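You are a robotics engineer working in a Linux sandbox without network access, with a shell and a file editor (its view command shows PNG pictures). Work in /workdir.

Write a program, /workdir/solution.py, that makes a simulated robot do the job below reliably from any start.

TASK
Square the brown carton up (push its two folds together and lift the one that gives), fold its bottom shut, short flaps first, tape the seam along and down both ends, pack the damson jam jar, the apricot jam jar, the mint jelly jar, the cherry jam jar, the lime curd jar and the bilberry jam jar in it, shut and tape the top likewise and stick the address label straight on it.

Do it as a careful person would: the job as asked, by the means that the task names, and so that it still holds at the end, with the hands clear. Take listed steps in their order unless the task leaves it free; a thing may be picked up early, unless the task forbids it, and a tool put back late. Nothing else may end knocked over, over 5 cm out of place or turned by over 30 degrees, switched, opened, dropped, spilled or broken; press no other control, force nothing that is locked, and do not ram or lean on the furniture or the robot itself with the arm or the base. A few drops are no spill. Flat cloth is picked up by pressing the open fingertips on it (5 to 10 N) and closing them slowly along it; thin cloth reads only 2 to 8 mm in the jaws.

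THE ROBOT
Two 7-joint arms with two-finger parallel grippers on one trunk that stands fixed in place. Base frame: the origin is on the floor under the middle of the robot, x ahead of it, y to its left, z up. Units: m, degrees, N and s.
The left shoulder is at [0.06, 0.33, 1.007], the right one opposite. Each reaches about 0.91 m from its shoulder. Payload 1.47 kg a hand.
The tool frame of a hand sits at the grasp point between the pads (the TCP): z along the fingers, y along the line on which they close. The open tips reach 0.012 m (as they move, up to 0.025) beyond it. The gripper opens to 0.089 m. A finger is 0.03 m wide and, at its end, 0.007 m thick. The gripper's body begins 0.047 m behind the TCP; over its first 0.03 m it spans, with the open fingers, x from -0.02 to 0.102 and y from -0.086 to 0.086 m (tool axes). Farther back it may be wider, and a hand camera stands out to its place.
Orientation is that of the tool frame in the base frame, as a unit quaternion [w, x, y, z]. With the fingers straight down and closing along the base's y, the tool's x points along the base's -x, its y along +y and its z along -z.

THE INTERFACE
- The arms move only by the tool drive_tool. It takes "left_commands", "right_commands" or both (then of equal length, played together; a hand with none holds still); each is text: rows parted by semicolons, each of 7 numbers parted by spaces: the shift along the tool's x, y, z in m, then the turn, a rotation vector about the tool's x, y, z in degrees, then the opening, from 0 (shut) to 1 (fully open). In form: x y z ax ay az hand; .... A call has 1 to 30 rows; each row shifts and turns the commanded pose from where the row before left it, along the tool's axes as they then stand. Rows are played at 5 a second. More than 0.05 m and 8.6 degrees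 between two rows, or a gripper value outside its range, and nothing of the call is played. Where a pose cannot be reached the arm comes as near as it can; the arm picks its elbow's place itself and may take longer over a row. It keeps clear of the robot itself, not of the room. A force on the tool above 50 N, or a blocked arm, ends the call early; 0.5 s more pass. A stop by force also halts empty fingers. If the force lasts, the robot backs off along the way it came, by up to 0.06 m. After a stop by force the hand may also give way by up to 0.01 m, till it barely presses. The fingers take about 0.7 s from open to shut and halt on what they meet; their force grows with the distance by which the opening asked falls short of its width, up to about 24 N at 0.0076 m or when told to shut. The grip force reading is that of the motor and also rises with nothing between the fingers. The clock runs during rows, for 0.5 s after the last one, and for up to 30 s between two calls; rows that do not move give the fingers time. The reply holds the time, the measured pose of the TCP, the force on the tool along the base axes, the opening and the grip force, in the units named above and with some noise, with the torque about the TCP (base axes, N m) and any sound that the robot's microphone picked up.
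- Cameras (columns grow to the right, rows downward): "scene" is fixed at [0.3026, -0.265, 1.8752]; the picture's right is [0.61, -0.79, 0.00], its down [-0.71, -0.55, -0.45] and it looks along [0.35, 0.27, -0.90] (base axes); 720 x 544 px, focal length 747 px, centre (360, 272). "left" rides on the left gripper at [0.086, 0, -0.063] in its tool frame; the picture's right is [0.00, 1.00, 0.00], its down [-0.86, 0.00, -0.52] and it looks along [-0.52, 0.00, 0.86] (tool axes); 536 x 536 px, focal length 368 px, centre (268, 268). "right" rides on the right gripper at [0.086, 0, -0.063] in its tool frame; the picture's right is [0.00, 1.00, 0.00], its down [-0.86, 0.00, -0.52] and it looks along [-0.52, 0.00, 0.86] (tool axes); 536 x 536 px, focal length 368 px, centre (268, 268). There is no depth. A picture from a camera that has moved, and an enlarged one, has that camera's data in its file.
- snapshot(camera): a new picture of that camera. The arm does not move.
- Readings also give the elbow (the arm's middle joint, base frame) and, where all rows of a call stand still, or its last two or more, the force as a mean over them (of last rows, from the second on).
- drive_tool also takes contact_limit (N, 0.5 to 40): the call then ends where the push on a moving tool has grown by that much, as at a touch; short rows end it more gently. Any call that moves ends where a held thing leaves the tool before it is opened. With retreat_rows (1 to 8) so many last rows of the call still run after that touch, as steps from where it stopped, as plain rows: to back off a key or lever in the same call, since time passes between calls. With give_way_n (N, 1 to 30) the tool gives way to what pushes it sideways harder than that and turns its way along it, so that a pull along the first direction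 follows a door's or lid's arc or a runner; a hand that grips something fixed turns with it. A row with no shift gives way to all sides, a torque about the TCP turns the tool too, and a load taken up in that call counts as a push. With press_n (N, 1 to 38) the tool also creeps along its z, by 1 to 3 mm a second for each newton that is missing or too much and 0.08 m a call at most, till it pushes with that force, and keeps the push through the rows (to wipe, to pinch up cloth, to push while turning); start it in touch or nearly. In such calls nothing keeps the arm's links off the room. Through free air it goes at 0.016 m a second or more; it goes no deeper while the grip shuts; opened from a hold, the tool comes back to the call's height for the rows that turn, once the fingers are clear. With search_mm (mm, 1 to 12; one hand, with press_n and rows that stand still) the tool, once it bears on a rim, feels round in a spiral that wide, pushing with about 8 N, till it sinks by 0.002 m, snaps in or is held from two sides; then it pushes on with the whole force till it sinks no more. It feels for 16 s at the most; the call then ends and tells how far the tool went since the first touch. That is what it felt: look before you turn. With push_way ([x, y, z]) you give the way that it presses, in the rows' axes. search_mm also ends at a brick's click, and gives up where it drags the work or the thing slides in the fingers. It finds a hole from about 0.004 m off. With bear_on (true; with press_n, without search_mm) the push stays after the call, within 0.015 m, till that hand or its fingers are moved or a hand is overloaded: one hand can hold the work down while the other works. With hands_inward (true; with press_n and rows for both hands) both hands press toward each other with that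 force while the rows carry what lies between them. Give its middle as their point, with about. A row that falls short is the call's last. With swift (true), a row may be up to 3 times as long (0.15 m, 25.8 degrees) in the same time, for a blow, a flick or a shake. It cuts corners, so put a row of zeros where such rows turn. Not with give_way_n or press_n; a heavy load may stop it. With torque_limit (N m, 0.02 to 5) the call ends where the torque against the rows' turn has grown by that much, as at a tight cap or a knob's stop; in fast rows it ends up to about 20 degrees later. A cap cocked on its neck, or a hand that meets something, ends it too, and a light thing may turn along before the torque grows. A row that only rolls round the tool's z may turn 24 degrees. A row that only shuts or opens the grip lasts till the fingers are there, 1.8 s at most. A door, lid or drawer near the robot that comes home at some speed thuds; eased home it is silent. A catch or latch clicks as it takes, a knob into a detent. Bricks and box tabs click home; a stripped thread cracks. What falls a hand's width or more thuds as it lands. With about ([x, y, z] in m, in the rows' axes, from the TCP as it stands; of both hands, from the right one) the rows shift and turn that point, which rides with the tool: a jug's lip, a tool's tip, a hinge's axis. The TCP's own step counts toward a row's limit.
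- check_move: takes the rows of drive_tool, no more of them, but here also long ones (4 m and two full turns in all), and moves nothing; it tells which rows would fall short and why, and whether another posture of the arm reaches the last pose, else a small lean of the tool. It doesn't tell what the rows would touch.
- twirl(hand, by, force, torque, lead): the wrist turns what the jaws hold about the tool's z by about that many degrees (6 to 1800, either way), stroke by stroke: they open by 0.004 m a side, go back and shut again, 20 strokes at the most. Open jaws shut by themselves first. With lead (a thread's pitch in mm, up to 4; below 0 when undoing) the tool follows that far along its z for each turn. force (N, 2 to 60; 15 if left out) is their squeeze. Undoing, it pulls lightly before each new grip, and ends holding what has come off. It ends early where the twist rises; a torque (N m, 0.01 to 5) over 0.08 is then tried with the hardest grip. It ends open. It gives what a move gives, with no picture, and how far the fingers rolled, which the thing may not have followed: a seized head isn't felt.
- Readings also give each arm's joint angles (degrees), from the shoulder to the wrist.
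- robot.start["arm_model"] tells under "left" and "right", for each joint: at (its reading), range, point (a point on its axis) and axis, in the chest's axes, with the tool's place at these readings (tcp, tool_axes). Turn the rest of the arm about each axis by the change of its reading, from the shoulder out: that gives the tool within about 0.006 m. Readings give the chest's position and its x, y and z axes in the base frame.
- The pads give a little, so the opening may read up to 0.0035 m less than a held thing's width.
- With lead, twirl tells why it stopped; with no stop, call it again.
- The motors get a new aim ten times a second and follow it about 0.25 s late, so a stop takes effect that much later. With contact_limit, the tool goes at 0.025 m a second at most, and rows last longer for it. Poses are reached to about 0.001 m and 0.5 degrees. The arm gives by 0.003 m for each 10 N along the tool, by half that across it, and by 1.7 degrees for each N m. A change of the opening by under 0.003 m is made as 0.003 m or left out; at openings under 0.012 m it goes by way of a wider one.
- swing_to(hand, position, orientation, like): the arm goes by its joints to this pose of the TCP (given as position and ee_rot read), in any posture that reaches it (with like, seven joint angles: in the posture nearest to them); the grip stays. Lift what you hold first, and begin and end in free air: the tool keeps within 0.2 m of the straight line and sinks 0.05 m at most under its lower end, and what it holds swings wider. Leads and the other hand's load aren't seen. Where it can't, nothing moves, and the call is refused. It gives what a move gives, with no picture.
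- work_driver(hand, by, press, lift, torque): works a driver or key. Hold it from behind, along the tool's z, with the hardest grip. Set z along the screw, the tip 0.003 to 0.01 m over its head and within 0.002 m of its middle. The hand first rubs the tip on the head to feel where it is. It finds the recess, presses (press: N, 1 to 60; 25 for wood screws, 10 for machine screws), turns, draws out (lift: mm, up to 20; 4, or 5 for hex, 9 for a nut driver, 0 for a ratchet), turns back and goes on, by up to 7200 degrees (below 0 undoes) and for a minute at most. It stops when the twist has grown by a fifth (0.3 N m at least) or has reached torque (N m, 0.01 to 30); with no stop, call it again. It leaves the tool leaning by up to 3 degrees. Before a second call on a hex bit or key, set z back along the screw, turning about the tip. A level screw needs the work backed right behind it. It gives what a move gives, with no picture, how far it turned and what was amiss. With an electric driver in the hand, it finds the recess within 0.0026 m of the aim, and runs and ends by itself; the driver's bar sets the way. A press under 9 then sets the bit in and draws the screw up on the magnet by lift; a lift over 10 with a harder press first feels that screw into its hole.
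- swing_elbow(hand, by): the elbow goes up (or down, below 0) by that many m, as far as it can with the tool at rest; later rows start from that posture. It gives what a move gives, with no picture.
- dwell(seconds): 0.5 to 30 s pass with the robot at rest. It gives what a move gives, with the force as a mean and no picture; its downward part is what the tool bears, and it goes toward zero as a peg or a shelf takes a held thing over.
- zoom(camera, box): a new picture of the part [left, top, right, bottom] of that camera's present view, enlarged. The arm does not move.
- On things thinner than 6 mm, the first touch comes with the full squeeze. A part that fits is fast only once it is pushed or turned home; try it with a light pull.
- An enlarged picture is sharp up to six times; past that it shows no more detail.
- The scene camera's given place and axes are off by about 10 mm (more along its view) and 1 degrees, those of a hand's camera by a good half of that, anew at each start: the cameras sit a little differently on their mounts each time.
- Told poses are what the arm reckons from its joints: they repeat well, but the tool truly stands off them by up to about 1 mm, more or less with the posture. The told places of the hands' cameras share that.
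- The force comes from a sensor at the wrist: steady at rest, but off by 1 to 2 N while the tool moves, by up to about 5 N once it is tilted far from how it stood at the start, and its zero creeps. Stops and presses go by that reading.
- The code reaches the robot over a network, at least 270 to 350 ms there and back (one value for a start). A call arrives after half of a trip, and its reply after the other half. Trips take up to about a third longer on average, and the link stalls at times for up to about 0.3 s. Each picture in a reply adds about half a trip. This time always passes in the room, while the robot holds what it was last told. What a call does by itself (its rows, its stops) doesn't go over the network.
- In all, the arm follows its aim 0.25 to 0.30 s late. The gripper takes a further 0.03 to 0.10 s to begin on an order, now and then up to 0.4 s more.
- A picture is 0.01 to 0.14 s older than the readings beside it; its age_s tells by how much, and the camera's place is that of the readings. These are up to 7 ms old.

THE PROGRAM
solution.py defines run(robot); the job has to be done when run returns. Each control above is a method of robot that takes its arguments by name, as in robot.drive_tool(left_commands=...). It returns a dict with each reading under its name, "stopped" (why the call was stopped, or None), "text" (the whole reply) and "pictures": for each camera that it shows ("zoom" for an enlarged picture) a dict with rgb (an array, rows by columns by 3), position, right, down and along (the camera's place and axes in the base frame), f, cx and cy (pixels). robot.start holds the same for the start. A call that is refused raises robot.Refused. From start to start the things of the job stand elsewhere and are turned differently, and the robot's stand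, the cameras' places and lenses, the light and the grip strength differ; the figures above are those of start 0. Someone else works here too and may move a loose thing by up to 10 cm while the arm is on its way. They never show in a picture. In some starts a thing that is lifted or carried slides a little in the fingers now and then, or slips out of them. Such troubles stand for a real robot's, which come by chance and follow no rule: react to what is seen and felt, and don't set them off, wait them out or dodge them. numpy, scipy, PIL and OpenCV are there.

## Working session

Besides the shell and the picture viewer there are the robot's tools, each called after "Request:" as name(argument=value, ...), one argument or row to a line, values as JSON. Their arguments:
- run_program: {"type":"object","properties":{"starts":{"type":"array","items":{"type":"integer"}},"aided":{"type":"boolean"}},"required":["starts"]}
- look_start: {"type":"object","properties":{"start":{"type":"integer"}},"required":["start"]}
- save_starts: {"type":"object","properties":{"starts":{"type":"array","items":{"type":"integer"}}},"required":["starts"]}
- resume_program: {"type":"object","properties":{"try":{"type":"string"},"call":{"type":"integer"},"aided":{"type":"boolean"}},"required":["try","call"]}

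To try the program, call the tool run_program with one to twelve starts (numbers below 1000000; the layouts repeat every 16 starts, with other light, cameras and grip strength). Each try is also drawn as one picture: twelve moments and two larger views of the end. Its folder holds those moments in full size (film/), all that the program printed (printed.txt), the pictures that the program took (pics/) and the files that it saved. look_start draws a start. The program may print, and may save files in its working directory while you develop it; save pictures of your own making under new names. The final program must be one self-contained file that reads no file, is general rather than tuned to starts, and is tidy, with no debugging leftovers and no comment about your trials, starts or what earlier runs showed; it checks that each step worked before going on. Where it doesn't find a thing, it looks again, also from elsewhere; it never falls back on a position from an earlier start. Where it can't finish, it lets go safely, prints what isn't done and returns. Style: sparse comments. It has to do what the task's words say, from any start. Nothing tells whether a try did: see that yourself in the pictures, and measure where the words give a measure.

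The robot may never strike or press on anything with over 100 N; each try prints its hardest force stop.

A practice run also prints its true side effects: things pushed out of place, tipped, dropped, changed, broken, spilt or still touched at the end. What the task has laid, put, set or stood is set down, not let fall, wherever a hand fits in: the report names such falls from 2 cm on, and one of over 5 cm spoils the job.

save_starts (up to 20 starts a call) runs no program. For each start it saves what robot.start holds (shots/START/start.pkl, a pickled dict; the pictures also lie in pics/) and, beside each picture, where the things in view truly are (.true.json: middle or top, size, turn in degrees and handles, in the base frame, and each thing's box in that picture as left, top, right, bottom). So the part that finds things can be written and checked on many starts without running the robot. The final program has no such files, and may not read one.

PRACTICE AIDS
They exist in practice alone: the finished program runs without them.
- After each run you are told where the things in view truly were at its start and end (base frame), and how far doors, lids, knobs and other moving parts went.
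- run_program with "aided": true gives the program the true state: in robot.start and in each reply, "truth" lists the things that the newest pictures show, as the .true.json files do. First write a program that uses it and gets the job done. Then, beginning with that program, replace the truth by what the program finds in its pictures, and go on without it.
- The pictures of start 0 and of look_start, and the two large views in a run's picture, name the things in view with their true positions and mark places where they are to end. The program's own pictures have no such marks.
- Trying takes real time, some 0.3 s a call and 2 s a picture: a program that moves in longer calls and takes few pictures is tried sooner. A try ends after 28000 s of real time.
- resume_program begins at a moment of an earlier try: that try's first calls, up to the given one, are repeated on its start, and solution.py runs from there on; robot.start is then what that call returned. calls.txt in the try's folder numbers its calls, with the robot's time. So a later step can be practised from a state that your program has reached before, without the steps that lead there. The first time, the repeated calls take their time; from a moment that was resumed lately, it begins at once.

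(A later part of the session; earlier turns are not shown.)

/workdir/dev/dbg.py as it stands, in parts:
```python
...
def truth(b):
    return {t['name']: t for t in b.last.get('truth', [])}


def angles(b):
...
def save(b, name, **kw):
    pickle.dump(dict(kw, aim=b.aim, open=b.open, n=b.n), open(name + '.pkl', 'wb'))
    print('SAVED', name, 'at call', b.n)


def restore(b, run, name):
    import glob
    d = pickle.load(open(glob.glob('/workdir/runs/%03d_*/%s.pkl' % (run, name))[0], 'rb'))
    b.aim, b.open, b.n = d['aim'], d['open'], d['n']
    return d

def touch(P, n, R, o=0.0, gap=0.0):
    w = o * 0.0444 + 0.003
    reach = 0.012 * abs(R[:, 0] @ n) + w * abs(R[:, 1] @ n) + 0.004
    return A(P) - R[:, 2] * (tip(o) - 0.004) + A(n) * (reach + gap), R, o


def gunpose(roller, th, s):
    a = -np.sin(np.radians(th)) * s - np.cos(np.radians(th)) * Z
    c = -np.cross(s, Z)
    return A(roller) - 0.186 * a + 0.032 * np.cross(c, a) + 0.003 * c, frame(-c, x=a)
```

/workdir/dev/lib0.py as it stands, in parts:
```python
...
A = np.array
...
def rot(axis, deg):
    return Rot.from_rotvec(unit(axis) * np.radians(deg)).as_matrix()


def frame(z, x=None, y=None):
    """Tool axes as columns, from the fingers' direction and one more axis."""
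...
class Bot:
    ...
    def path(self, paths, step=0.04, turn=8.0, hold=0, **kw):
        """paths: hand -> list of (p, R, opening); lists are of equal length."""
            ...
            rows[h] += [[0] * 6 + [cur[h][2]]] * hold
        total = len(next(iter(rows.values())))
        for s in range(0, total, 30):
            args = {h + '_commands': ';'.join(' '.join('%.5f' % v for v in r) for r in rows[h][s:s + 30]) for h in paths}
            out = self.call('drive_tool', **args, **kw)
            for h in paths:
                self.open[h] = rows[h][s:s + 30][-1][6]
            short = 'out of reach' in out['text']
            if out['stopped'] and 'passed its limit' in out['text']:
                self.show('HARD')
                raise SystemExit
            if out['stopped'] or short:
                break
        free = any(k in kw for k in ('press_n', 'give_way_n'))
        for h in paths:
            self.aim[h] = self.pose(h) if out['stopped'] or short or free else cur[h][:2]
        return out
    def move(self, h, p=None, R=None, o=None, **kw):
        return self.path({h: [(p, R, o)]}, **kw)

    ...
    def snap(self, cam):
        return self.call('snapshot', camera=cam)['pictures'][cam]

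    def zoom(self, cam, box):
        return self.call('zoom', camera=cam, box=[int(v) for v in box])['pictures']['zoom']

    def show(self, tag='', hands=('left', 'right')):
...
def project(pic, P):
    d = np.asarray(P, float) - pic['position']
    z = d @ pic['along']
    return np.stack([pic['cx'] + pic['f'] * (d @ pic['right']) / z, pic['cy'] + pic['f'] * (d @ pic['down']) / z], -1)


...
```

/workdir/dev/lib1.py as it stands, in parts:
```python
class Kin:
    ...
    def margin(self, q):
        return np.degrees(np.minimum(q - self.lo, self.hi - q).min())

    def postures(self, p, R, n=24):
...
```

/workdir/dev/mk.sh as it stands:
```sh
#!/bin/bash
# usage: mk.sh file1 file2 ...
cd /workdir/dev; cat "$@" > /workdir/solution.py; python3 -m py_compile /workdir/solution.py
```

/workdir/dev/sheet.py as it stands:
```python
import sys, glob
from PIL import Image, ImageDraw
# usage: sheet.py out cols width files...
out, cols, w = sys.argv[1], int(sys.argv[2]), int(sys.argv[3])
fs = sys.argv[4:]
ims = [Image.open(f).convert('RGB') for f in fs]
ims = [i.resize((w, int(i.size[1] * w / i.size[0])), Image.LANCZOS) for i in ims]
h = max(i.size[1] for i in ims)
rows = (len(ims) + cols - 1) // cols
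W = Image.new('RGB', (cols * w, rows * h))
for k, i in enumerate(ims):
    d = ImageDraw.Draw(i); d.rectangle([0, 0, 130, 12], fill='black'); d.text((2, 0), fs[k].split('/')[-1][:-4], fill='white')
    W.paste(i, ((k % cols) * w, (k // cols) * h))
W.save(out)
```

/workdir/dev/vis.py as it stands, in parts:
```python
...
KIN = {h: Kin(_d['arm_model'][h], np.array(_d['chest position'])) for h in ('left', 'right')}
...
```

```bash
cd /workdir/dev
cat > e1.py <<'EOF'
def run(robot):
    b = Bot(robot)
    restore(b, 19, 'spread')
    C = A([0.567, 0.031, 0.876])
    H = {'left': 1, 'right': -1}
    def go(L, **kw):
        return b.path({h: [x[h] for x in L] for h in H}, **kw)
    def on(out, off, ang, r):
        short = abs(out[0]) > 0.5
        a = np.radians(ang)
        n = out * np.cos(a) + Z * np.sin(a)
        return C + out * (0.121 if short else 0.087) + off + Z * (0.047 if short else 0.0505) + r * (Z * np.cos(a) - out * np.sin(a)) + 0.002 * n, n
    RH = frame(rot(X, -22) @ -Z, x=-Y)
    RN = frame(rot(Y, -55) @ -Z, x=Z)
    def shorts(a, gap=0.0):
        P, n = on(X, Y * 0.022, a, 0.073)
        p, R, _ = touch(P, n, RH, 0, gap)
        p = p + RH[:, 2] * 0.013 - X * 0.0444
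        return {'left': (p, R, 1), 'right': touch(*on(-X, Y * 0.01, a, 0.055), RN, 0, gap)}
    g = shorts(0, 0.02)
    go([{h: (b.aim[h][0] + [0, 0, 0.03],) for h in H}, {'left': (g['left'][0] + [-.03, .1, .06], RH, 1), 'right': (g['right'][0] + [-.02, -.12, .1], RN, 0)},
        {'left': (g['left'][0] + [0, 0, .05],), 'right': (g['right'][0] + [-.02, 0, .03],)}, g]); b.show('ready'); print(b.last['left_joint angles'], b.last['right_joint angles'])
    b.snap('scene'); angles(b)
    for a0, a1 in ((0, 45), (45, 97)):
        go([shorts(a) for a in np.linspace(a0, a1, 7)], hold=2); b.show(a1); angles(b)
    b.snap('left')
    RR = frame(rot(X, 55) @ -Z, x=X)
    fa = lambda a, gap=0.0: touch(*on(-Y, X * -0.02, a, 0.07), RR, 0, gap)
    p = b.aim['right'][0]
    b.path({'right': [(p + [-.06, 0, .04],), (p + [-.08, -.22, .05], RR), (fa(-35, 0.03)[0] + [0, -.04, 0],), fa(-35, 0.015)]}); b.show('ready'); b.snap('scene'); angles(b)
    for a0, a1 in ((-35, 0), (0, 40), (40, 80)):
        b.path({'right': [fa(a) for a in np.linspace(a0, a1, 5)]}, hold=2); b.show(a1); angles(b)
    b.snap('left'); save(b, 'A')
    RL = frame(rot(X, -55) @ -Z, x=X)
    fb = lambda a, gap=0.0: touch(*on(Y, X * -0.02, a, 0.07), RL, 0, gap)
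    p = b.aim['left'][0]
    b.path({'left': [(p - RH[:, 2] * 0.12,), (fb(-35, 0.05)[0] + [0, .04, .12], RL, 0), (fb(-35, 0.03)[0] + [0, .03, 0],), fb(-35, 0.015)], 'right': [fa(80), fa(90), fa(93), fa(93)]}); b.show('ready'); b.snap('scene'); angles(b)
    for a0, a1 in ((-35, 0), (0, 40), (40, 80)):
        b.path({'left': [fb(a) for a in np.linspace(a0, a1, 5)]}, hold=2); b.show(a1); angles(b)
    save(b, 'B')
    go([{'left': fb(a), 'right': fa(a)} for a in (70, 60, 50, 40, 30)], hold=2); angles(b)
    go([{h: (b.aim[h][0] + [0, 0.1 * H[h], 0.08],) for h in H}]); b.snap('scene'); angles(b)
    save(b, 'folded')
EOF
./mk.sh lib0.py dbg.py e1.py
```

```text
(no output)
```

Request:
resume_program(
  try="runs/019_start7",
  call=54,
  aided=true,
)

```text
start 7: the program ran to its end; ended at 154 s after 19 calls; force stops 0; side effects: none; picture: runs/020_start7/film.png
truly, at the start (base frame, m): damson jam jar middle [0.458, 0.333, 0.772], turned 129.0 degrees; brown carton inside top [0.56, 0.085, 0.828], turned -90.0 degrees; apricot jam jar middle [0.779, 0.159, 0.772], turned -10.0 degrees; mint jelly jar middle [0.763, 0.256, 0.772], turned -133.0 degrees; cherry jam jar middle [0.784, -0.215, 0.772], turned -85.0 degrees; lime curd jar middle [0.489, -0.253, 0.772], turned 7.0 degrees; bilberry jam jar middle [0.695, -0.262, 0.772], turned -99.0 degrees; address label middle [0.63, 0.385, 0.816], turned -90.0 degrees; brown carton left bottom flap middle [0.515, 0.12, 0.749], turned to 0.0 degrees (shut 90.0, open 0.0); brown carton back bottom flap middle [0.511, -0.085, 0.752], turned to 0.0 degrees (shut 90.0, open 0.0); brown carton front bottom flap middle [0.511, 0.085, 0.742], turned to 0.0 degrees (shut 90.0, open 0.0);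 brown carton left wall middle [0.605, 0.12, 0.749], turned to 2.0 degrees (shut 90.0, open 0.0); brown carton back wall middle [0.605, -0.085, 0.752], turned to 178.0 degrees (shut 90.0, open 0.0); label feeder middle [0.656, 0.385, 0.777], turned -90.0 degrees; brown carton left top flap middle [0.695, 0.12, 0.749], turned to 0.0 degrees (shut 90.0, open 0.0)
truly, at the end (base frame, m): brown carton middle [0.577, -0.055, 0.876], turned 4.0 degrees; damson jam jar middle [0.458, 0.333, 0.772], turned 129.0 degrees; brown carton inside top [0.571, 0.031, 0.921], turned 4.0 degrees; apricot jam jar middle [0.779, 0.159, 0.772], turned -10.0 degrees; mint jelly jar middle [0.763, 0.256, 0.772], turned -133.0 degrees; cherry jam jar middle [0.784, -0.215, 0.772], turned -85.0 degrees; lime curd jar middle [0.489, -0.253, 0.772], turned 7.0 degrees; bilberry jam jar middle [0.695, -0.262, 0.772], turned -99.0 degrees; address label middle [0.63, 0.385, 0.816], turned -90.0 degrees; brown carton back bottom flap middle [0.56, 0.091, 0.961], turned to 38.2 degrees (shut 90.0, open 0.0); brown carton front bottom flap middle [0.575, -0.021, 0.954], turned to 52.2 degrees (shut 90.0, open 0.0); brown carton back wall middle [0.558, 0.117, 0.876], turned to 88.1 degrees (shut 90.0, open 0.0); brown carton left bottom flap middle [0.489, 0.027, 0.924], turned to 88.5 degrees (shut 90.0, open 0.0); brown carton right bottom flap middle [0.646, 0.035, 0.924], turned to 88.8 degrees (shut 90.0, open 0.0); brown carton left wall middle [0.446, 0.022, 0.876], turned to 91.9 degrees (shut 90.0, open 0.0); brown carton back top flap middle [0.558, 0.117, 0.783], turned to 0.3 degrees (shut 90.0, open 0.0)
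truly, parts that move: brown carton left bottom flap turns from 90 (shut) to 0 (open) degrees: 0 at the start, 0 to 95.5 on the way, 88.5 at the end; brown carton back bottom flap turns from 90 (shut) to 0 (open) degrees: 0 at the start, -70.4 to 76.8 on the way, 38.2 at the end; brown carton front bottom flap turns from 90 (shut) to 0 (open) degrees: 0 at the start, -69.2 to 90 on the way, 52.2 at the end; brown carton left wall turns from 90 (shut) to 0 (open) degrees: 2 at the start, 2 to 96.7 on the way, 91.9 at the end; brown carton back wall turns from 90 (shut) to 0 (open) degrees: 178 at the start, 83.3 to 178 on the way, 88.1 at the end; brown carton left top flap turns from 90 (shut) to 0 (open) degrees: 0 at the start, 0 to 0 on the way, -0 at the end; brown carton right wall turns from 90 (shut) to 0 (open) degrees: 89.6 at the start, 89.6 to 96.7 on the way, 91.9 at the end; brown carton right bottom flap turns from 90 (shut) to 0 (open) degrees: -0 at the start, -0 to 96 on the way, 88.8 at the end
| R 0.460 0.043 0.982 e(-2.2 2.0 2.5) F(-5.7 0.3 1.5) o=0.0
      Bb=-35 Bt=1 Bw=83 Fb=-34 Lb=39 Lt=-0 Lw=97 Rb=39 Rt=-0 Rw=97 root [0.586, -0.052, 0.876] yaw 4.0 tilt 90
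[58 t=124] 97 | L 0.570 0.055 0.935 e(0.2 -0.8 2.4) F(1.2 0.4 3.9) o=89.2 | R 0.486 0.042 0.947 e(0.7 0.5 2.4) F(-1.2 -0.1 2.0) o=0.0
      Bb=-35 Bt=0 Bw=88 Fb=-34 Ft=1 Lb=94 Lt=-0 Lw=92 Rb=96 Rw=92 root [0.579, -0.055, 0.876] yaw 5.0 tilt 90
[60 t=129] ready | L 0.570 0.055 0.935 e(0.2 -1.1 2.6) F(-0.1 -0.7 4.7) o=89.2 | R 0.548 -0.132 0.985 e(1.1 0.8 2.4) F(0.8 -2.3 -0.9) o=0.0
      Bb=-35 Bt=0 Bw=88 Fb=-34 Ft=1 Lb=95 Lw=92 Rb=96 Rt=-0 Rw=92 root [0.579, -0.055, 0.876] yaw 5.0 tilt 90
[62 t=132] 0 | L 0.571 0.056 0.935 e(0.8 0.1 2.4) F(-0.1 1.7 4.8) o=89.5 | R 0.547 -0.080 1.010 e(0.0 0.5 1.8) F(0.4 -4.4 -1.7) o=0.0
      Bb=-35 Bw=88 Fb=-1 Lb=96 Lw=92 Rb=96 Rw=92 root [0.58, -0.054, 0.879] yaw 5.0 tilt 91
[63 t=134] 40 | L 0.571 0.057 0.934 e(0.7 0.5 2.1) F(-0.2 1.8 4.4) o=89.2 | R 0.547 -0.033 0.999 e(0.1 -0.1 2.6) F(-0.2 -6.1 0.6) o=0.0
      Bb=-35 Bw=88 Fb=35 Lb=95 Lw=92 Rb=96 Rw=92 root [0.579, -0.049, 0.877] yaw 4.0 tilt 90
[64 t=136] 80 | L 0.570 0.056 0.934 e(0.5 0.1 2.2) F(-0.3 1.4 4.4) o=89.2 | R 0.547 -0.005 0.964 e(-0.2 0.7 4.9) F(-0.9 -4.9 3.7) o=0.0
      Bb=-35 Bw=88 Fb=74 Lb=95 Lw=92 Rb=96 Rw=92 root [0.579, -0.048, 0.876] yaw 4.0 tilt 90
SAVED A at call 65
[66 t=142] ready | L 0.546 0.194 0.982 e(-0.8 -1.0 -0.6) F(-1.0 -0.7 1.0) o=0.0 | R 0.548 -0.001 0.949 e(0.6 2.0 5.7) F(0.2 -3.4 4.3) o=0.0
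      Bb=-35 Bw=88 Fb=90 Lb=90 Lw=92 Rb=90 Rw=92 root [0.58, -0.046, 0.876] yaw 4.0 tilt 90
[68 t=145] 0 | L 0.547 0.143 1.008 e(-0.3 -0.2 -0.4) F(-0.9 1.7 -0.3) o=0.0 | R 0.548 -0.002 0.949 e(1.1 1.1 5.6) F(-0.2 -4.6 4.3) o=0.0
      Bb=5 Bw=88 Fb=90 Lb=90 Lw=92 Rb=90 Rw=92 root [0.58, -0.047, 0.876] yaw 4.0 tilt 90
[69 t=147] 40 | L 0.549 0.097 0.997 e(1.6 1.7 1.2) F(0.1 3.4 2.4) o=0.0 | R 0.548 -0.002 0.949 e(1.5 0.6 5.2) F(0.7 -4.8 3.6) o=0.0
      Bb=39 Bw=88 Fb=90 Lb=90 Lw=92 Rb=90 Rw=92 root [0.58, -0.053, 0.876] yaw 4.0 tilt 90
[70 t=149] 80 | L 0.549 0.069 0.962 e(2.1 0.9 3.2) F(0.8 2.4 4.3) o=0.0 | R 0.548 -0.002 0.949 e(1.5 0.8 5.1) F(0.7 -4.5 3.5) o=0.0
      Bb=77 Bw=88 Fb=90 Lb=90 Lw=92 Rb=90 Rw=92 root [0.58, -0.055, 0.876] yaw 4.0 tilt 90
SAVED B at call 70
      Bb=38 Bw=88 Fb=52 Lb=88 Lw=92 Rb=89 Rw=92 root [0.577, -0.055, 0.876] yaw 4.0 tilt 90
      Bb=38 Bw=88 Fb=52 Lb=88 Lw=92 Rb=89 Rw=92 root [0.577, -0.055, 0.876] yaw 4.0 tilt 90
SAVED folded at call 73
```

```bash
cd /workdir
python3 -c "
import cv2
for i in range(4): print(cv2.imread('tmp/g%d.png'%i).shape)"; ls runs/006_start0/pics runs/007_start0/pics runs/005_start12/pics runs/004_start12/pics| grep png | head -40
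```

```text
(1088, 1440, 3)
(1088, 1440, 3)
(1088, 1440, 3)
(1088, 1440, 3)
000_left.png
000_right.png
000_scene.png
002_right.png
004_right.png
006_zoom.png
008_zoom.png
011_zoom.png
014_zoom.png
016_right.png
017_scene.png
000_left.png
000_right.png
000_scene.png
002_right.png
005_zoom.png
007_zoom.png
010_zoom.png
012_zoom.png
015_right.png
017_right.png
018_scene.png
000_left.png
000_right.png
000_scene.png
000_left.png
000_right.png
000_scene.png
004_right.png
006_right.png
009_right.png
011_right.png
014_right.png
015_zoom.png
017_zoom.png
021_zoom.png
```

View /workdir/tmp/g0.png

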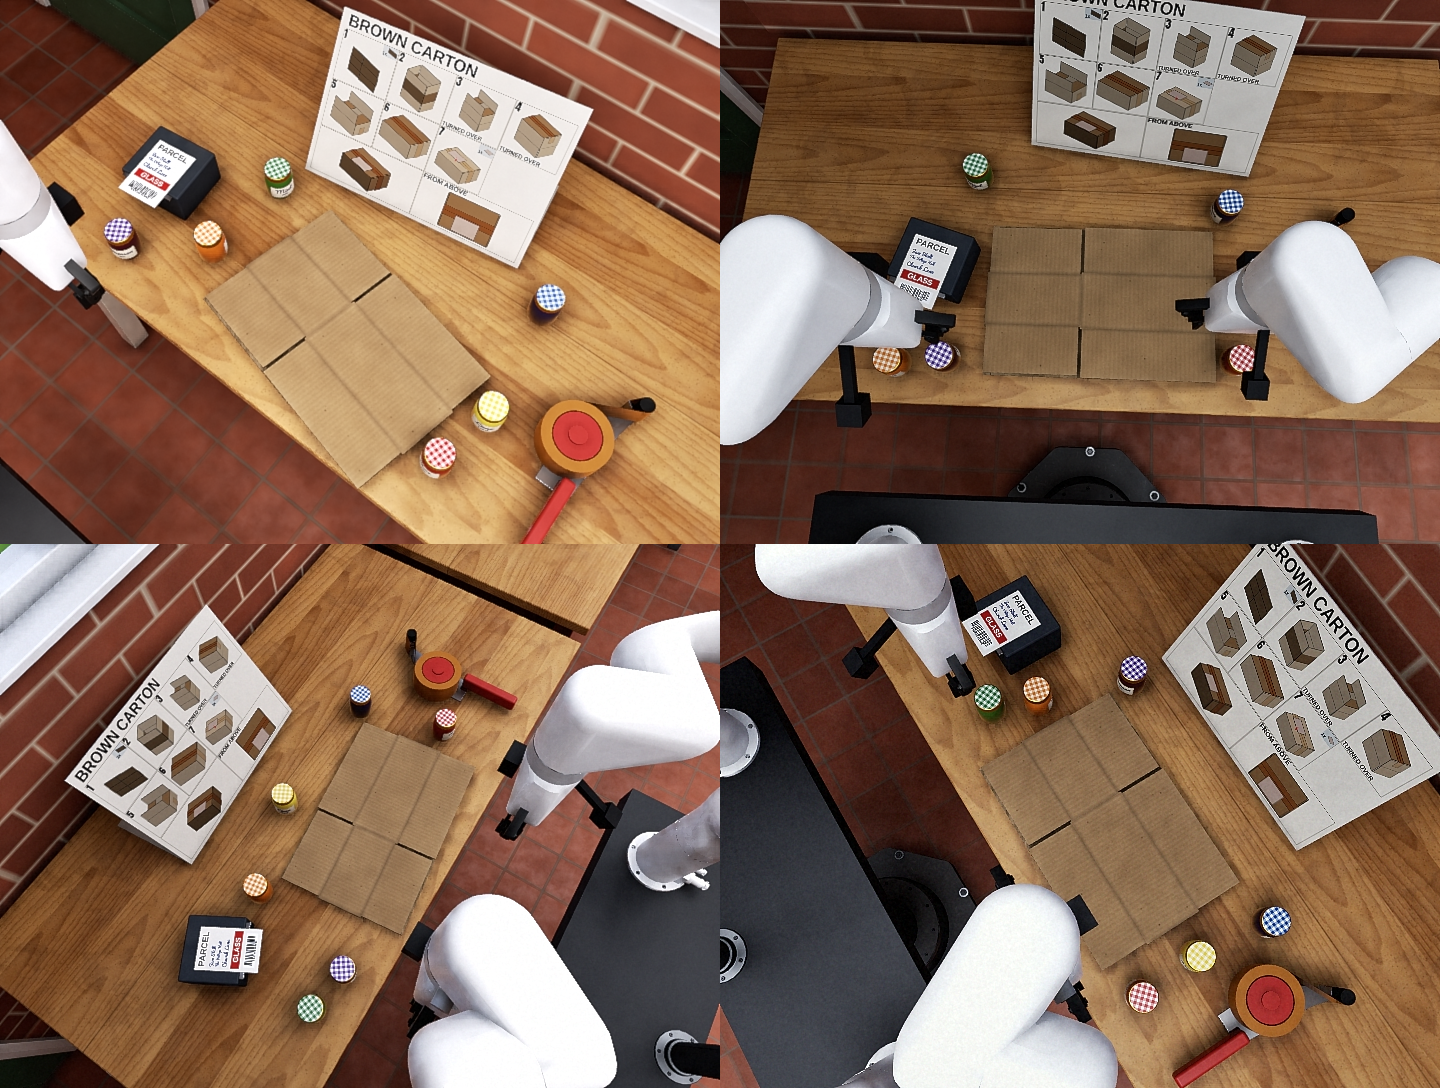

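```bash
cd /workdir; ls runs/005_start12/pics/*.png runs/004_start12/pics/*.png runs/007_start0/pics/*.png runs/012_start12/pics/*.png runs/013_start12/pics/*.png| tr '\n' ' '; python3 dev/sheet.py tmp/a.png 3 480 $(ls runs/005_start12/pics/*zoom.png runs/007_start0/pics/*zoom.png | head -6)
```

```text
runs/004_start12/pics/000_left.png runs/004_start12/pics/000_right.png runs/004_start12/pics/000_scene.png runs/004_start12/pics/002_right.png runs/004_start12/pics/004_right.png runs/004_start12/pics/006_zoom.png runs/004_start12/pics/008_zoom.png runs/004_start12/pics/011_zoom.png runs/004_start12/pics/014_zoom.png runs/004_start12/pics/016_right.png runs/004_start12/pics/017_scene.png runs/005_start12/pics/000_left.png runs/005_start12/pics/000_right.png runs/005_start12/pics/000_scene.png runs/005_start12/pics/002_right.png runs/005_start12/pics/005_zoom.png runs/005_start12/pics/007_zoom.png runs/005_start12/pics/010_zoom.png runs/005_start12/pics/012_zoom.png runs/005_start12/pics/015_right.png runs/005_start12/pics/017_right.png runs/005_start12/pics/018_scene.png runs/007_start0/pics/000_left.png runs/007_start0/pics/000_right.png runs/007_start0/pics/000_scene.png runs/007_start0/pics/004_right.png runs/007_start0/pics/006_right.png runs/007_start0/pics/009_right.png runs/007_start0/pics/011_right.png runs/007_start0/pics/014_right.png runs/007_start0/pics/015_zoom.png runs/007_start0/pics/017_zoom.png runs/007_start0/pics/021_zoom.png runs/012_start12/pics/011_scene.png runs/012_start12/pics/020_left.png runs/012_start12/pics/022_scene.png runs/012_start12/pics/026_left.png runs/012_start12/pics/032_left.png runs/012_start12/pics/034_left.png runs/012_start12/pics/035_scene.png runs/013_start12/pics/037_scene.png runs/013_start12/pics/040_zoom.png runs/013_start12/pics/044_zoom.png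 runs/013_start12/pics/049_zoom.png runs/013_start12/pics/052_zoom.png runs/013_start12/pics/055_zoom.png runs/013_start12/pics/056_scene.png 
```

View /workdir/tmp/a.png

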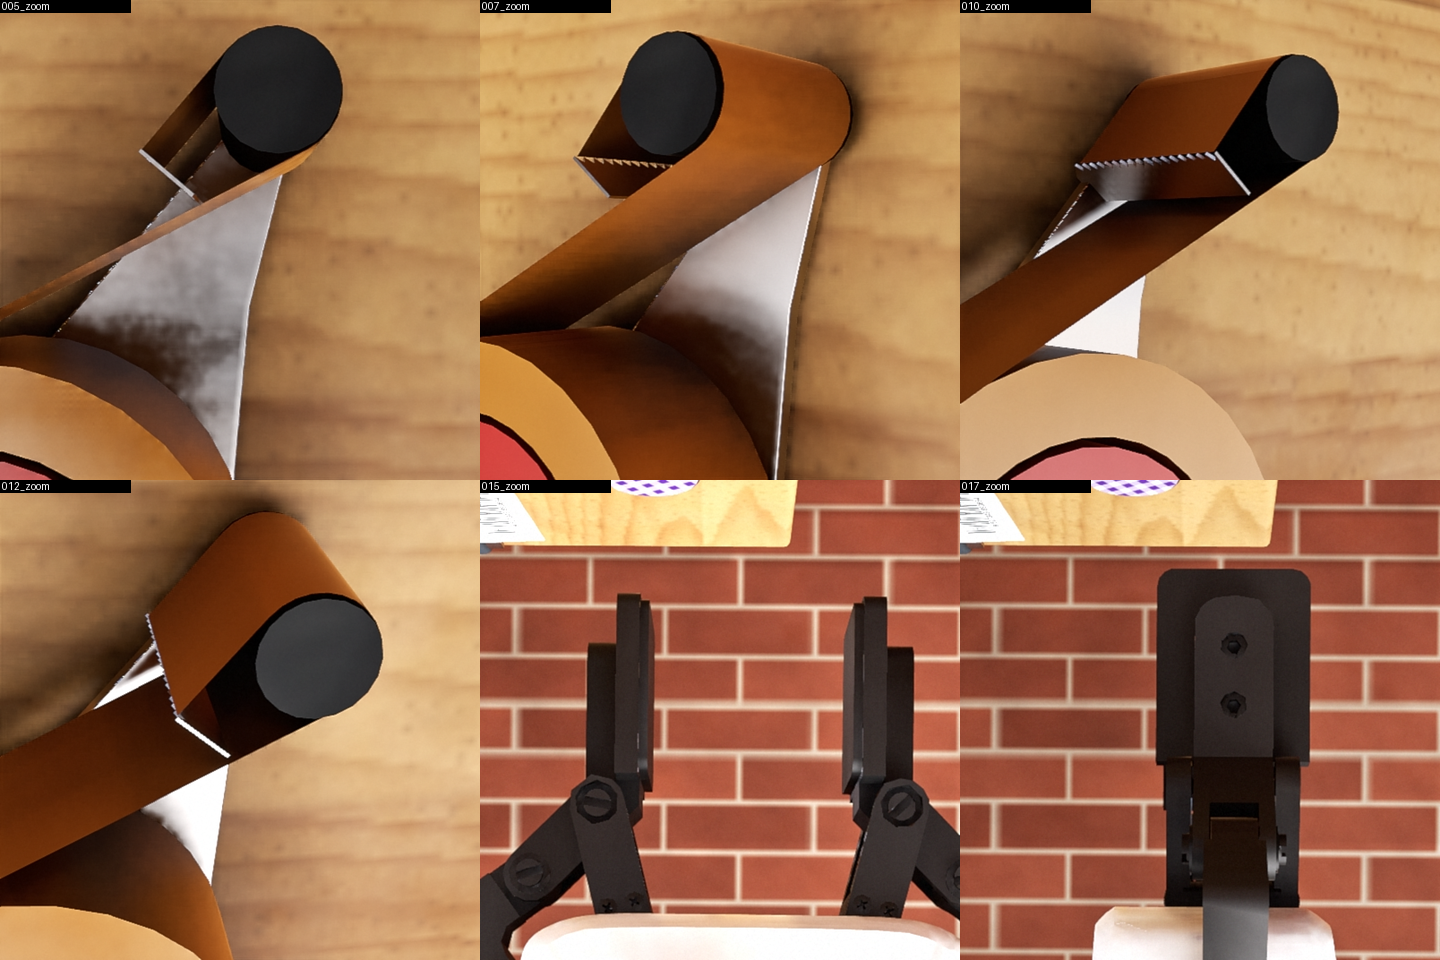

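```bash
cd /workdir/dev; cat > /tmp/t.py <<'EOF'
exec(open('vis.py').read()); exec(open('dbg.py').read())
for C,yaw in (([.571,.031],4),([.571,.031],-20),([.61,.0],-20),([.61,-.05],-20),([.61,-.05],-30),([.61,0],-40)):
    print(C,yaw)
    u=rot(Z,yaw)@X; C=A(C+[0])
    for name,x,z,th in (('start',.136,.878,0),('top',.136,.942,5),('end',-.136,.878,58),('low end',-.136,.79,58)):
        p,R=gunpose(C+u*x+Z*z,th,-u)
        qs=KIN['right'].postures(p,R,10); qs.sort(key=lambda q:-KIN['right'].margin(q))
        print('  ',name,p,[ (np.degrees(q).round().astype(int).tolist(),round(KIN['right'].margin(q))) for q in qs[:1]])
print(np.degrees(KIN['right'].lo),np.degrees(KIN['right'].hi))
EOF
python3 /tmp/t.py
```

```text
[0.571, 0.031] 4
   start [0.739 0.04  1.064] [([-3, 66, 38, 44, 59, 71, 77], 47)]
   top [0.723 0.039 1.13 ] [([-5, 57, 39, 50, 61, 70, 76], 53)]
   end [0.295 0.009 1.004] [([40, -17, -16, 161, 104, 75, -25], 20)]
   low end [0.295 0.009 0.916] [([-59, 28, 79, 157, 98, 60, -47], 24)]
[0.571, 0.031] -20
   start [ 0.728 -0.029  1.064] [([-10, 35, 27, 89, 97, 55, 52], 78)]
   top [ 0.712 -0.024  1.13 ] [([-24, 34, 49, 90, 87, 45, 54], 84)]
   end [0.31  0.123 1.004] [([37, -10, 19, 152, 163, 55, -45], 12)]
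   low end [0.31  0.123 0.916] [([-27, 39, 74, 151, 155, 59, -85], 20)]
[0.61, 0.0] -20
   start [ 0.767 -0.06   1.064] [([-11, 42, 27, 79, 90, 56, 58], 76)]
   top [ 0.751 -0.055  1.13 ] [([-10, 35, 26, 80, 90, 56, 59], 83)]
   end [0.349 0.092 1.004] [([37, -10, 10, 153, 152, 57, -40], 23)]
   low end [0.349 0.092 0.916] [([-35, 38, 74, 150, 146, 55, -78], 29)]
[0.61, -0.05] -20
   start [ 0.767 -0.11   1.064] [([-14, 41, 22, 80, 90, 63, 58], 77)]
   top [ 0.751 -0.105  1.13 ] [([-13, 33, 21, 82, 90, 63, 59], 85)]
   end [0.349 0.042 1.004] [([42, -17, -2, 160, 144, 58, -38], 21)]
   low end [0.349 0.042 0.916] [([-50, 38, 80, 156, 137, 53, -75], 25)]
[0.61, -0.05] -30
   start [ 0.754 -0.137  1.064] [([-33, 39, 48, 93, 90, 45, 49], 79)]
   top [ 0.74  -0.128  1.13 ] [([-10, 23, 16, 94, 102, 57, 53], 73)]
   end [0.369 0.086 1.004] [([32, -10, 18, 152, 167, 54, -47], 8)]
   low end [0.369 0.086 0.916] [([-19, 18, 64, 153, 163, 68, -68], 12)]
[0.61, 0] -40
   start [ 0.737 -0.11   1.064] [([-10, 24, 21, 103, 119, 48, 40], 56)]
   top [ 0.724 -0.1    1.13 ] [([-5, 16, 17, 102, 117, 45, 43], 58)]
   end [0.396 0.176 1.004] [([123, 97, -93, 137, -1, -64, -140], 21)]
   low end [0.396 0.176 0.916] [([124, 104, -79, 135, 16, -61, -145], 14)]
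[-175. -116. -175.   -3. -175.  -95. -175.] [175. 118. 175. 181. 175. 178. 175.]
```

```bash
cd /workdir/dev; cat >> dbg.py <<'EOF'

def look(b, P, size=0.2):
    pic = b.r.start['pictures'].get('scene') or b.snap('scene')
    u, v = project(pic, P)
    w = size * pic['f'] / np.linalg.norm(A(P) - pic['position'])
    b.zoom('scene', [max(0, u - w), max(0, v - w * .75), min(719, u + w), min(543, v + w * .75)])


def box(b):
    T = truth(b)
    t = T['brown carton']
    yaw = t['yaw']
    return A(T['brown carton inside']['top']), yaw

EOF
cat > e1.py <<'EOF'
def run(robot):
    b = Bot(robot)
    restore(b, 20, 'folded')
    C = A([0.571, 0.031, 0.876]); Q = rot(Z, 4); u = Q @ X; v = Q @ Y
    R = frame(-Z, x=X)
    b.move('right', A([0.55, -0.42, 1.0]), R, 0.6); b.snap('right')
    T = truth(b); print(T['red tape gun'])
    ro = A(T['red tape gun']['centre']) + [0.141, -0.05, 0]; ro[2] = 0.769
    g = ro + [-0.186, 0.032, 0.003]
    b.path({'right': [(g + [0, 0, 0.08],), (g + [0, 0, 0.04],), (g + [0, 0, 0.02],), (g,)]})
    b.move('right', o=0, hold=4); b.show('shut', ['right'])
    b.move('right', g + [0, 0, 0.3], step=0.02, hold=2); b.show('lift', ['right'])
    RL = Q @ frame(rot(Y, -35) @ -Z, x=X)
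    P = C - 0.06 * u + [0, 0, 0.0525]
    b.move('left', *touch(P, Z, RL, 1, 0.1))
    b.path({'left': [touch(P, Z, RL, 1, 0.06), touch(P, Z, RL, 1, 0.03), touch(P, Z, RL, 0.6, 0.01), touch(P, Z, RL, 0.4, -0.006)]}, step=0.008, hold=2); b.show('hold', ['left']); b.snap('scene'); angles(b)
    b.move('left', *touch(P, Z, RL, 0.4, -0.011), step=0.008, hold=2); b.show('hold', ['left']); angles(b)
    b.move('right', *gunpose(C + 0.16 * u + [0, -0.2, 0.12], 0, -u))
    b.move('right', *gunpose(C + 0.16 * u + [0, 0, 0.12], 0, -u))
    b.move('right', *gunpose(C + 0.16 * u, 0, -u), hold=2); b.show('ready'); print(b.last['right_joint angles'], b.last['right_torque']); b.snap('scene'); print(truth(b).get('red tape gun')); angles(b)
    save(b, 'ready', ro=ro)
    look(b, C + 0.12 * u)
    for x in (0.138, 0.134, 0.130):
        b.move('right', *gunpose(C + x * u, 0, -u), step=0.005, hold=2); b.show(x); angles(b)
    for z in (0.02, 0.04):
        b.move('right', *gunpose(C + x * u + z * Z, 0, -u), step=0.005, hold=2); b.show(z); angles(b)
    look(b, C + 0.12 * u)
    b.path({'right': [gunpose(C + 0.122 * u + 0.051 * Z + 0.0105 * (u * np.cos(a) + Z * np.sin(a)), 0, -u) for a in np.radians([0, 30, 60, 90])]}, hold=2); b.show('corner'); angles(b)
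    for x in (0.09, 0.05):
        b.move('right', *gunpose(C + x * u + 0.061 * Z, 0, -u), step=0.008, hold=2); b.show(x); angles(b)
    look(b, C + 0.12 * u); b.snap('left')
    save(b, 'half', ro=ro)
EOF
./mk.sh lib0.py dbg.py e1.py
```

```text
(no output)
```

Request:
resume_program(
  try="runs/020_start7",
  call=73,
  aided=true,
)

```text
start 7: the program ran to its end; ended at 193 s after 25 calls; force stops 0; side effects: jam carton back bottom is still touched; jam carton front bottom is still touched; parcel gun is still touched; picture: runs/021_start7/film.png
truly, at the start (base frame, m): damson jam jar middle [0.458, 0.333, 0.772], turned 129.0 degrees; brown carton inside top [0.56, 0.085, 0.828], turned -90.0 degrees; apricot jam jar middle [0.779, 0.159, 0.772], turned -10.0 degrees; mint jelly jar middle [0.763, 0.256, 0.772], turned -133.0 degrees; cherry jam jar middle [0.784, -0.215, 0.772], turned -85.0 degrees; lime curd jar middle [0.489, -0.253, 0.772], turned 7.0 degrees; bilberry jam jar middle [0.695, -0.262, 0.772], turned -99.0 degrees; address label middle [0.63, 0.385, 0.816], turned -90.0 degrees; brown carton left bottom flap middle [0.515, 0.12, 0.749], turned to 0.0 degrees (shut 90.0, open 0.0); brown carton back bottom flap middle [0.511, -0.085, 0.752], turned to 0.0 degrees (shut 90.0, open 0.0); brown carton front bottom flap middle [0.511, 0.085, 0.742], turned to 0.0 degrees (shut 90.0, open 0.0); brown carton left wall middle [0.605, 0.12, 0.749], turned to 2.0 degrees (shut 90.0, open 0.0); brown carton back wall middle [0.605, -0.085, 0.752], turned to 178.0 degrees (shut 90.0, open 0.0); label feeder middle [0.656, 0.385, 0.777], turned -90.0 degrees; brown carton left top flap middle [0.695, 0.12, 0.749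], turned to 0.0 degrees (shut 90.0, open 0.0)
truly, at the end (base frame, m): brown carton middle [0.578, -0.06, 0.876], turned 4.0 degrees; damson jam jar middle [0.458, 0.333, 0.772], turned 129.0 degrees; brown carton inside top [0.571, 0.027, 0.921], turned 4.0 degrees; apricot jam jar middle [0.779, 0.159, 0.772], turned -10.0 degrees; mint jelly jar middle [0.763, 0.256, 0.772], turned -133.0 degrees; cherry jam jar middle [0.784, -0.215, 0.772], turned -85.0 degrees; lime curd jar middle [0.489, -0.253, 0.772], turned 7.0 degrees; bilberry jam jar middle [0.695, -0.262, 0.772], turned -99.0 degrees; address label middle [0.63, 0.385, 0.816], turned -90.0 degrees; brown carton left bottom flap middle [0.49, 0.022, 0.923], turned to 90.0 degrees (shut 90.0, open 0.0); red tape gun middle [0.664, -0.296, 1.073], turned -18.0 degrees; brown carton back bottom flap middle [0.563, 0.07, 0.927], turned to 90.3 degrees (shut 90.0, open 0.0); brown carton front bottom flap middle [0.575, -0.017, 0.927], turned to 90.3 degrees (shut 90.0, open 0.0); brown carton back wall middle [0.559, 0.113, 0.876], turned to 88.3 degrees (shut 90.0, open 0.0); brown carton right bottom flap middle [0.647, 0.031, 0.923], turned to 90.0 degrees (shut 90.0, open 0.0); brown carton back top flap middle [0.559, 0.114, 0.783], turned to -0.9 degrees (shut 90.0, open 0.0)
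truly, parts that move: brown carton left bottom flap turns from 90 (shut) to 0 (open) degrees: 0 at the start, 0 to 95.5 on the way, 90 at the end; brown carton back bottom flap turns from 90 (shut) to 0 (open) degrees: 0 at the start, -35 to 90.3 on the way, 90.3 at the end; brown carton front bottom flap turns from 90 (shut) to 0 (open) degrees: 0 at the start, -34.4 to 90.3 on the way, 90.3 at the end; brown carton left wall turns from 90 (shut) to 0 (open) degrees: 2 at the start, 2 to 96.7 on the way, 91.7 at the end; brown carton back wall turns from 90 (shut) to 0 (open) degrees: 178 at the start, 83.3 to 178 on the way, 88.3 at the end; brown carton left top flap turns from 90 (shut) to 0 (open) degrees: 0 at the start, 0 to 0 on the way, -0 at the end; brown carton right bottom flap turns from 90 (shut) to 0 (open) degrees: -0 at the start, -0 to 96 on the way, 90 at the end; brown carton right wall turns from 90 (shut) to 0 (open) degrees: 90.6 at the start, 90.6 to 96.7 on the way, 91.9 at the end
 0.134 | L 0.501 0.024 0.957 e(1.4 -1.9 11.8) F(-3.0 0.5 21.9) o=36.4 | R 0.622 -0.338 1.096 e(0.0 0.0 0.0) F(0.6 -1.3 -4.2) o=22.1 right hand out of reach, approached as far as the arm can: row 2 (row 2: the arm is stretched; short by 0.007 m and 1.0 degrees)
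      Bb=90 Bw=88 Fb=90 Lb=90 Lw=92 Rb=90 root [0.578, -0.06, 0.876] yaw 4.0 tilt 90
[90 t=184] 0.13 | L 0.501 0.024 0.957 e(1.4 -1.9 11.8) F(-3.9 0.8 22.1) o=36.4 | R 0.623 -0.328 1.093 e(0.0 0.0 0.0) F(0.1 -1.2 -4.0) o=22.1 right hand out of reach, approached as far as the arm can: row 3 (row 3: the arm is stretched; short by 0.006 m and 1.0 degrees)
      Bb=90 Bw=88 Fb=90 Lb=90 Lw=92 Rb=90 root [0.578, -0.06, 0.876] yaw 4.0 tilt 90
[91 t=186] 0.02 | L 0.501 0.024 0.957 e(1.4 -1.9 11.8) F(-3.5 0.7 22.1) o=36.4 | R 0.623 -0.322 1.092 e(0.0 0.0 0.0) F(0.0 -1.0 -4.2) o=22.1 right hand out of reach, approached as far as the arm can: row 2 (row 2: the arm is stretched; short by 0.005 m and 1.0 degrees)
      Bb=90 Bw=88 Fb=90 Lb=90 Lw=92 Rb=90 root [0.578, -0.06, 0.876] yaw 4.0 tilt 90
[92 t=187] 0.04 | L 0.501 0.024 0.957 e(1.5 -1.9 11.8) F(-3.2 0.3 21.8) o=36.4 | R 0.624 -0.321 1.092 e(0.0 0.0 0.0) F(0.3 -0.9 -4.3) o=22.1 right hand out of reach, approached as far as the arm can: row 1 (row 1: the arm is stretched; short by 0.003 m and 1.0 degrees)
      Bb=90 Bw=88 Fb=90 Lb=90 Lw=92 Rb=90 root [0.578, -0.06, 0.876] yaw 4.0 tilt 90
[94 t=189] corner | L 0.501 0.024 0.957 e(1.5 -1.8 11.8) F(-3.5 0.7 22.2) o=36.4 | R 0.624 -0.318 1.092 e(0.0 0.0 0.0) F(0.0 -1.3 -4.2) o=22.1 right hand out of reach, approached as far as the arm can: row 1 (row 1: the arm is stretched; short by 0.032 m and 7.0 degrees)
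      Bb=90 Bw=88 Fb=90 Lb=90 Lw=92 Rb=90 root [0.578, -0.06, 0.876] yaw 4.0 tilt 90
[95 t=190] 0.09 | L 0.501 0.024 0.957 e(1.5 -1.9 11.8) F(-3.3 0.7 22.0) o=36.4 | R 0.623 -0.311 1.091 e(0.0 0.0 0.0) F(0.3 -1.1 -4.4) o=22.1 right hand out of reach, approached as far as the arm can: row 2 (row 2: the arm is stretched; short by 0.008 m and 2.0 degrees)
      Bb=90 Bw=88 Fb=90 Lb=90 Lw=92 Rb=90 root [0.578, -0.06, 0.876] yaw 4.0 tilt 90
[96 t=192] 0.05 | L 0.501 0.024 0.957 e(1.5 -1.9 11.8) F(-3.5 0.6 22.1) o=36.4 | R 0.623 -0.302 1.091 e(0.0 0.0 0.0) F(0.2 -1.1 -4.2) o=22.1 right hand out of reach, approached as far as the arm can: row 2 (row 2: the arm is stretched; short by 0.008 m and 2.0 degrees)
      Bb=90 Bw=88 Fb=90 Lb=90 Lw=92 Rb=90 root [0.578, -0.06, 0.876] yaw 4.0 tilt 90
SAVED half at call 98
```

```bash
cd /workdir/dev; head -8 ../runs/021_start7/printed.txt | cut -c1-250
python3 - <<'EOF'
s=open('lib0.py').read()
s=s.replace("""if out['stopped'] and 'passed its limit' in out['text']:""","""if short or out['stopped'] and 'passed its limit' in out['text']:""")
open('lib0.py','w').write(s)
EOF
cat > e1.py <<'EOF'
def run(robot):
    b = Bot(robot); b.n = 82
    C = A([0.571, 0.027, 0.876]); Q = rot(Z, 4); u = Q @ X; v = Q @ Y
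    RL = Q @ frame(rot(Y, -35) @ -Z, x=X)
    P = C - 0.06 * u + [0, 0.004, 0.0525]
    b.aim['left'] = touch(P, Z, RL, 0.4, -0.011)[:2]; b.open = {'left': 0.4, 'right': 0}
    b.move('left', *touch(P, Z, RL, 0.4, -0.006))
    b.move('right', *gunpose(C + 0.07 * u + [0, -0.08, 0.12], 0, -u))
    b.move('right', *gunpose(C + 0.16 * u + [0, 0, 0.09], 0, -u))
    b.move('right', *gunpose(C + 0.15 * u, 0, -u), hold=2); b.show('ready'); print(b.last['right_joint angles'], b.last['right_torque']); b.snap('scene'); print(truth(b).get('red tape gun')); angles(b)
    save(b, 'ready')
    look(b, C + 0.12 * u)
    for x in (0.138, 0.134, 0.130):
        b.move('right', *gunpose(C + x * u, 0, -u), step=0.005, hold=2); b.show(x)
    for z in (0.02, 0.04):
        b.move('right', *gunpose(C + x * u + z * Z, 0, -u), step=0.005, hold=2); b.show(z)
    look(b, C + 0.12 * u)
    b.path({'right': [gunpose(C + 0.122 * u + 0.051 * Z + 0.0105 * (u * np.cos(a) + Z * np.sin(a)), 0, -u) for a in np.radians([0, 30, 60, 90])]}, hold=2); b.show('corner'); angles(b)
    for x in (0.09, 0.05):
        b.move('right', *gunpose(C + x * u + 0.061 * Z, 0, -u), step=0.008, hold=2); b.show(x)
    look(b, C + 0.12 * u); b.snap('left')
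    save(b, 'half')
EOF
./mk.sh lib0.py dbg.py e1.py
```

```text
{'name': 'red tape gun', 'centre': [0.629, -0.385, 0.769], 'size': [0.307, 0.125, 0.058], 'yaw': 0.0, 'tilt': 0, 'foot_top_z': [0.74, 0.798], 'handles': [[0.535, -0.402, 0.769]]}
[77 t=161] shut | R 0.587 -0.404 0.775 e(3.1 -0.6 3.5) F(0.2 0.7 0.0) o=22.1
[78 t=166] lift | R 0.585 -0.402 1.075 e(0.9 1.1 3.1) F(-0.3 0.5 -4.0) o=22.1
[80 t=172] hold | L 0.501 0.025 0.957 e(1.4 -1.2 7.0) F(-0.9 1.0 14.0) o=36.4
      Bb=90 Bw=88 Fb=90 Lb=90 Lw=92 Rb=90 root [0.578, -0.059, 0.876] yaw 4.0 tilt 90
[82 t=174] hold | L 0.501 0.024 0.957 e(1.3 -2.0 11.8) F(-4.0 1.0 22.1) o=36.4
      Bb=90 Bw=88 Fb=90 Lb=90 Lw=92 Rb=90 root [0.578, -0.06, 0.876] yaw 4.0 tilt 90
[85 t=178] ready | L 0.501 0.024 0.957 e(1.4 -2.0 11.8) F(-3.7 0.6 22.2) o=36.4 | R 0.623 -0.346 1.098 e(0.0 0.0 0.0) F(0.3 -0.9 -4.1) o=22.1 right hand out of reach, approached as far as the arm can: row 1 (row 1: the arm is stretched; short by 0.03
```

Request:
resume_program(
  try="runs/021_start7",
  call=82,
  aided=true,
)

```text
start 7: the program ran to its end; ended at 178 s after 2 calls; force stops 0; side effects: jam carton back bottom is still touched; jam carton front bottom is still touched; parcel gun is still touched; picture: runs/022_start7/film.png
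truly, at the start (base frame, m): damson jam jar middle [0.458, 0.333, 0.772], turned 129.0 degrees; brown carton inside top [0.56, 0.085, 0.828], turned -90.0 degrees; apricot jam jar middle [0.779, 0.159, 0.772], turned -10.0 degrees; mint jelly jar middle [0.763, 0.256, 0.772], turned -133.0 degrees; cherry jam jar middle [0.784, -0.215, 0.772], turned -85.0 degrees; lime curd jar middle [0.489, -0.253, 0.772], turned 7.0 degrees; bilberry jam jar middle [0.695, -0.262, 0.772], turned -99.0 degrees; address label middle [0.63, 0.385, 0.816], turned -90.0 degrees; brown carton left bottom flap middle [0.515, 0.12, 0.749], turned to 0.0 degrees (shut 90.0, open 0.0); brown carton back bottom flap middle [0.511, -0.085, 0.752], turned to 0.0 degrees (shut 90.0, open 0.0); brown carton front bottom flap middle [0.511, 0.085, 0.742], turned to 0.0 degrees (shut 90.0, open 0.0); brown carton left wall middle [0.605, 0.12, 0.749], turned to 2.0 degrees (shut 90.0, open 0.0); brown carton back wall middle [0.605, -0.085, 0.752], turned to 178.0 degrees (shut 90.0, open 0.0); label feeder middle [0.656, 0.385, 0.777], turned -90.0 degrees; brown carton left top flap middle [0.695, 0.12, 0.749], turned to 0.0 degrees (shut 90.0, open 0.0)
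truly, at the end (base frame, m): brown carton middle [0.578, -0.059, 0.876], turned 4.0 degrees; damson jam jar middle [0.458, 0.333, 0.772], turned 129.0 degrees; brown carton inside top [0.571, 0.027, 0.921], turned 4.0 degrees; apricot jam jar middle [0.779, 0.159, 0.772], turned -10.0 degrees; mint jelly jar middle [0.763, 0.256, 0.772], turned -133.0 degrees; cherry jam jar middle [0.784, -0.215, 0.772], turned -85.0 degrees; lime curd jar middle [0.489, -0.253, 0.772], turned 7.0 degrees; bilberry jam jar middle [0.695, -0.262, 0.772], turned -99.0 degrees; address label middle [0.63, 0.385, 0.816], turned -90.0 degrees; brown carton left bottom flap middle [0.49, 0.023, 0.923], turned to 90.0 degrees (shut 90.0, open 0.0); red tape gun middle [0.651, -0.286, 1.089], turned -17.0 degrees; brown carton back bottom flap middle [0.563, 0.071, 0.927], turned to 90.3 degrees (shut 90.0, open 0.0); brown carton front bottom flap middle [0.574, -0.016, 0.927], turned to 90.3 degrees (shut 90.0, open 0.0); brown carton back wall middle [0.559, 0.114, 0.876], turned to 88.3 degrees (shut 90.0, open 0.0); brown carton right bottom flap middle [0.647, 0.032, 0.923], turned to 90.0 degrees (shut 90.0, open 0.0); brown carton back top flap middle [0.559, 0.114, 0.783], turned to -0.5 degrees (shut 90.0, open 0.0)
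truly, parts that move: brown carton left bottom flap turns from 90 (shut) to 0 (open) degrees: 0 at the start, 0 to 90 on the way, 90 at the end; brown carton back bottom flap turns from 90 (shut) to 0 (open) degrees: 0 at the start, 0 to 90.3 on the way, 90.3 at the end; brown carton front bottom flap turns from 90 (shut) to 0 (open) degrees: 0 at the start, 0 to 90.3 on the way, 90.3 at the end; brown carton left wall turns from 90 (shut) to 0 (open) degrees: 2 at the start, 2 to 91.9 on the way, 91.7 at the end; brown carton back wall turns from 90 (shut) to 0 (open) degrees: 178 at the start, 88.1 to 178 on the way, 88.3 at the end; brown carton left top flap turns from 90 (shut) to 0 (open) degrees: 0 at the start, 0 to 0 on the way, 0 at the end; brown carton right bottom flap turns from 90 (shut) to 0 (open) degrees: 88.8 at the start, 88.8 to 90 on the way, 90 at the end; brown carton back top flap turns from 90 (shut) to 0 (open) degrees: 0.3 at the start, -0.5 to 0.3 on the way, -0.5 at the end
[84 t=178] HARD | L 0.501 0.025 0.957 e(1.4 -1.4 7.0) F(-1.6 1.2 14.4) o=36.0 | R 0.610 -0.293 1.108 e(24.6 108.4 32.4) F(0.1 -0.8 -4.1) o=22.1 right hand out of reach, approached as far as the arm can: row 5 (row 5: the arm is stretched; short by 0.01 m and 3.0 degrees)
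```

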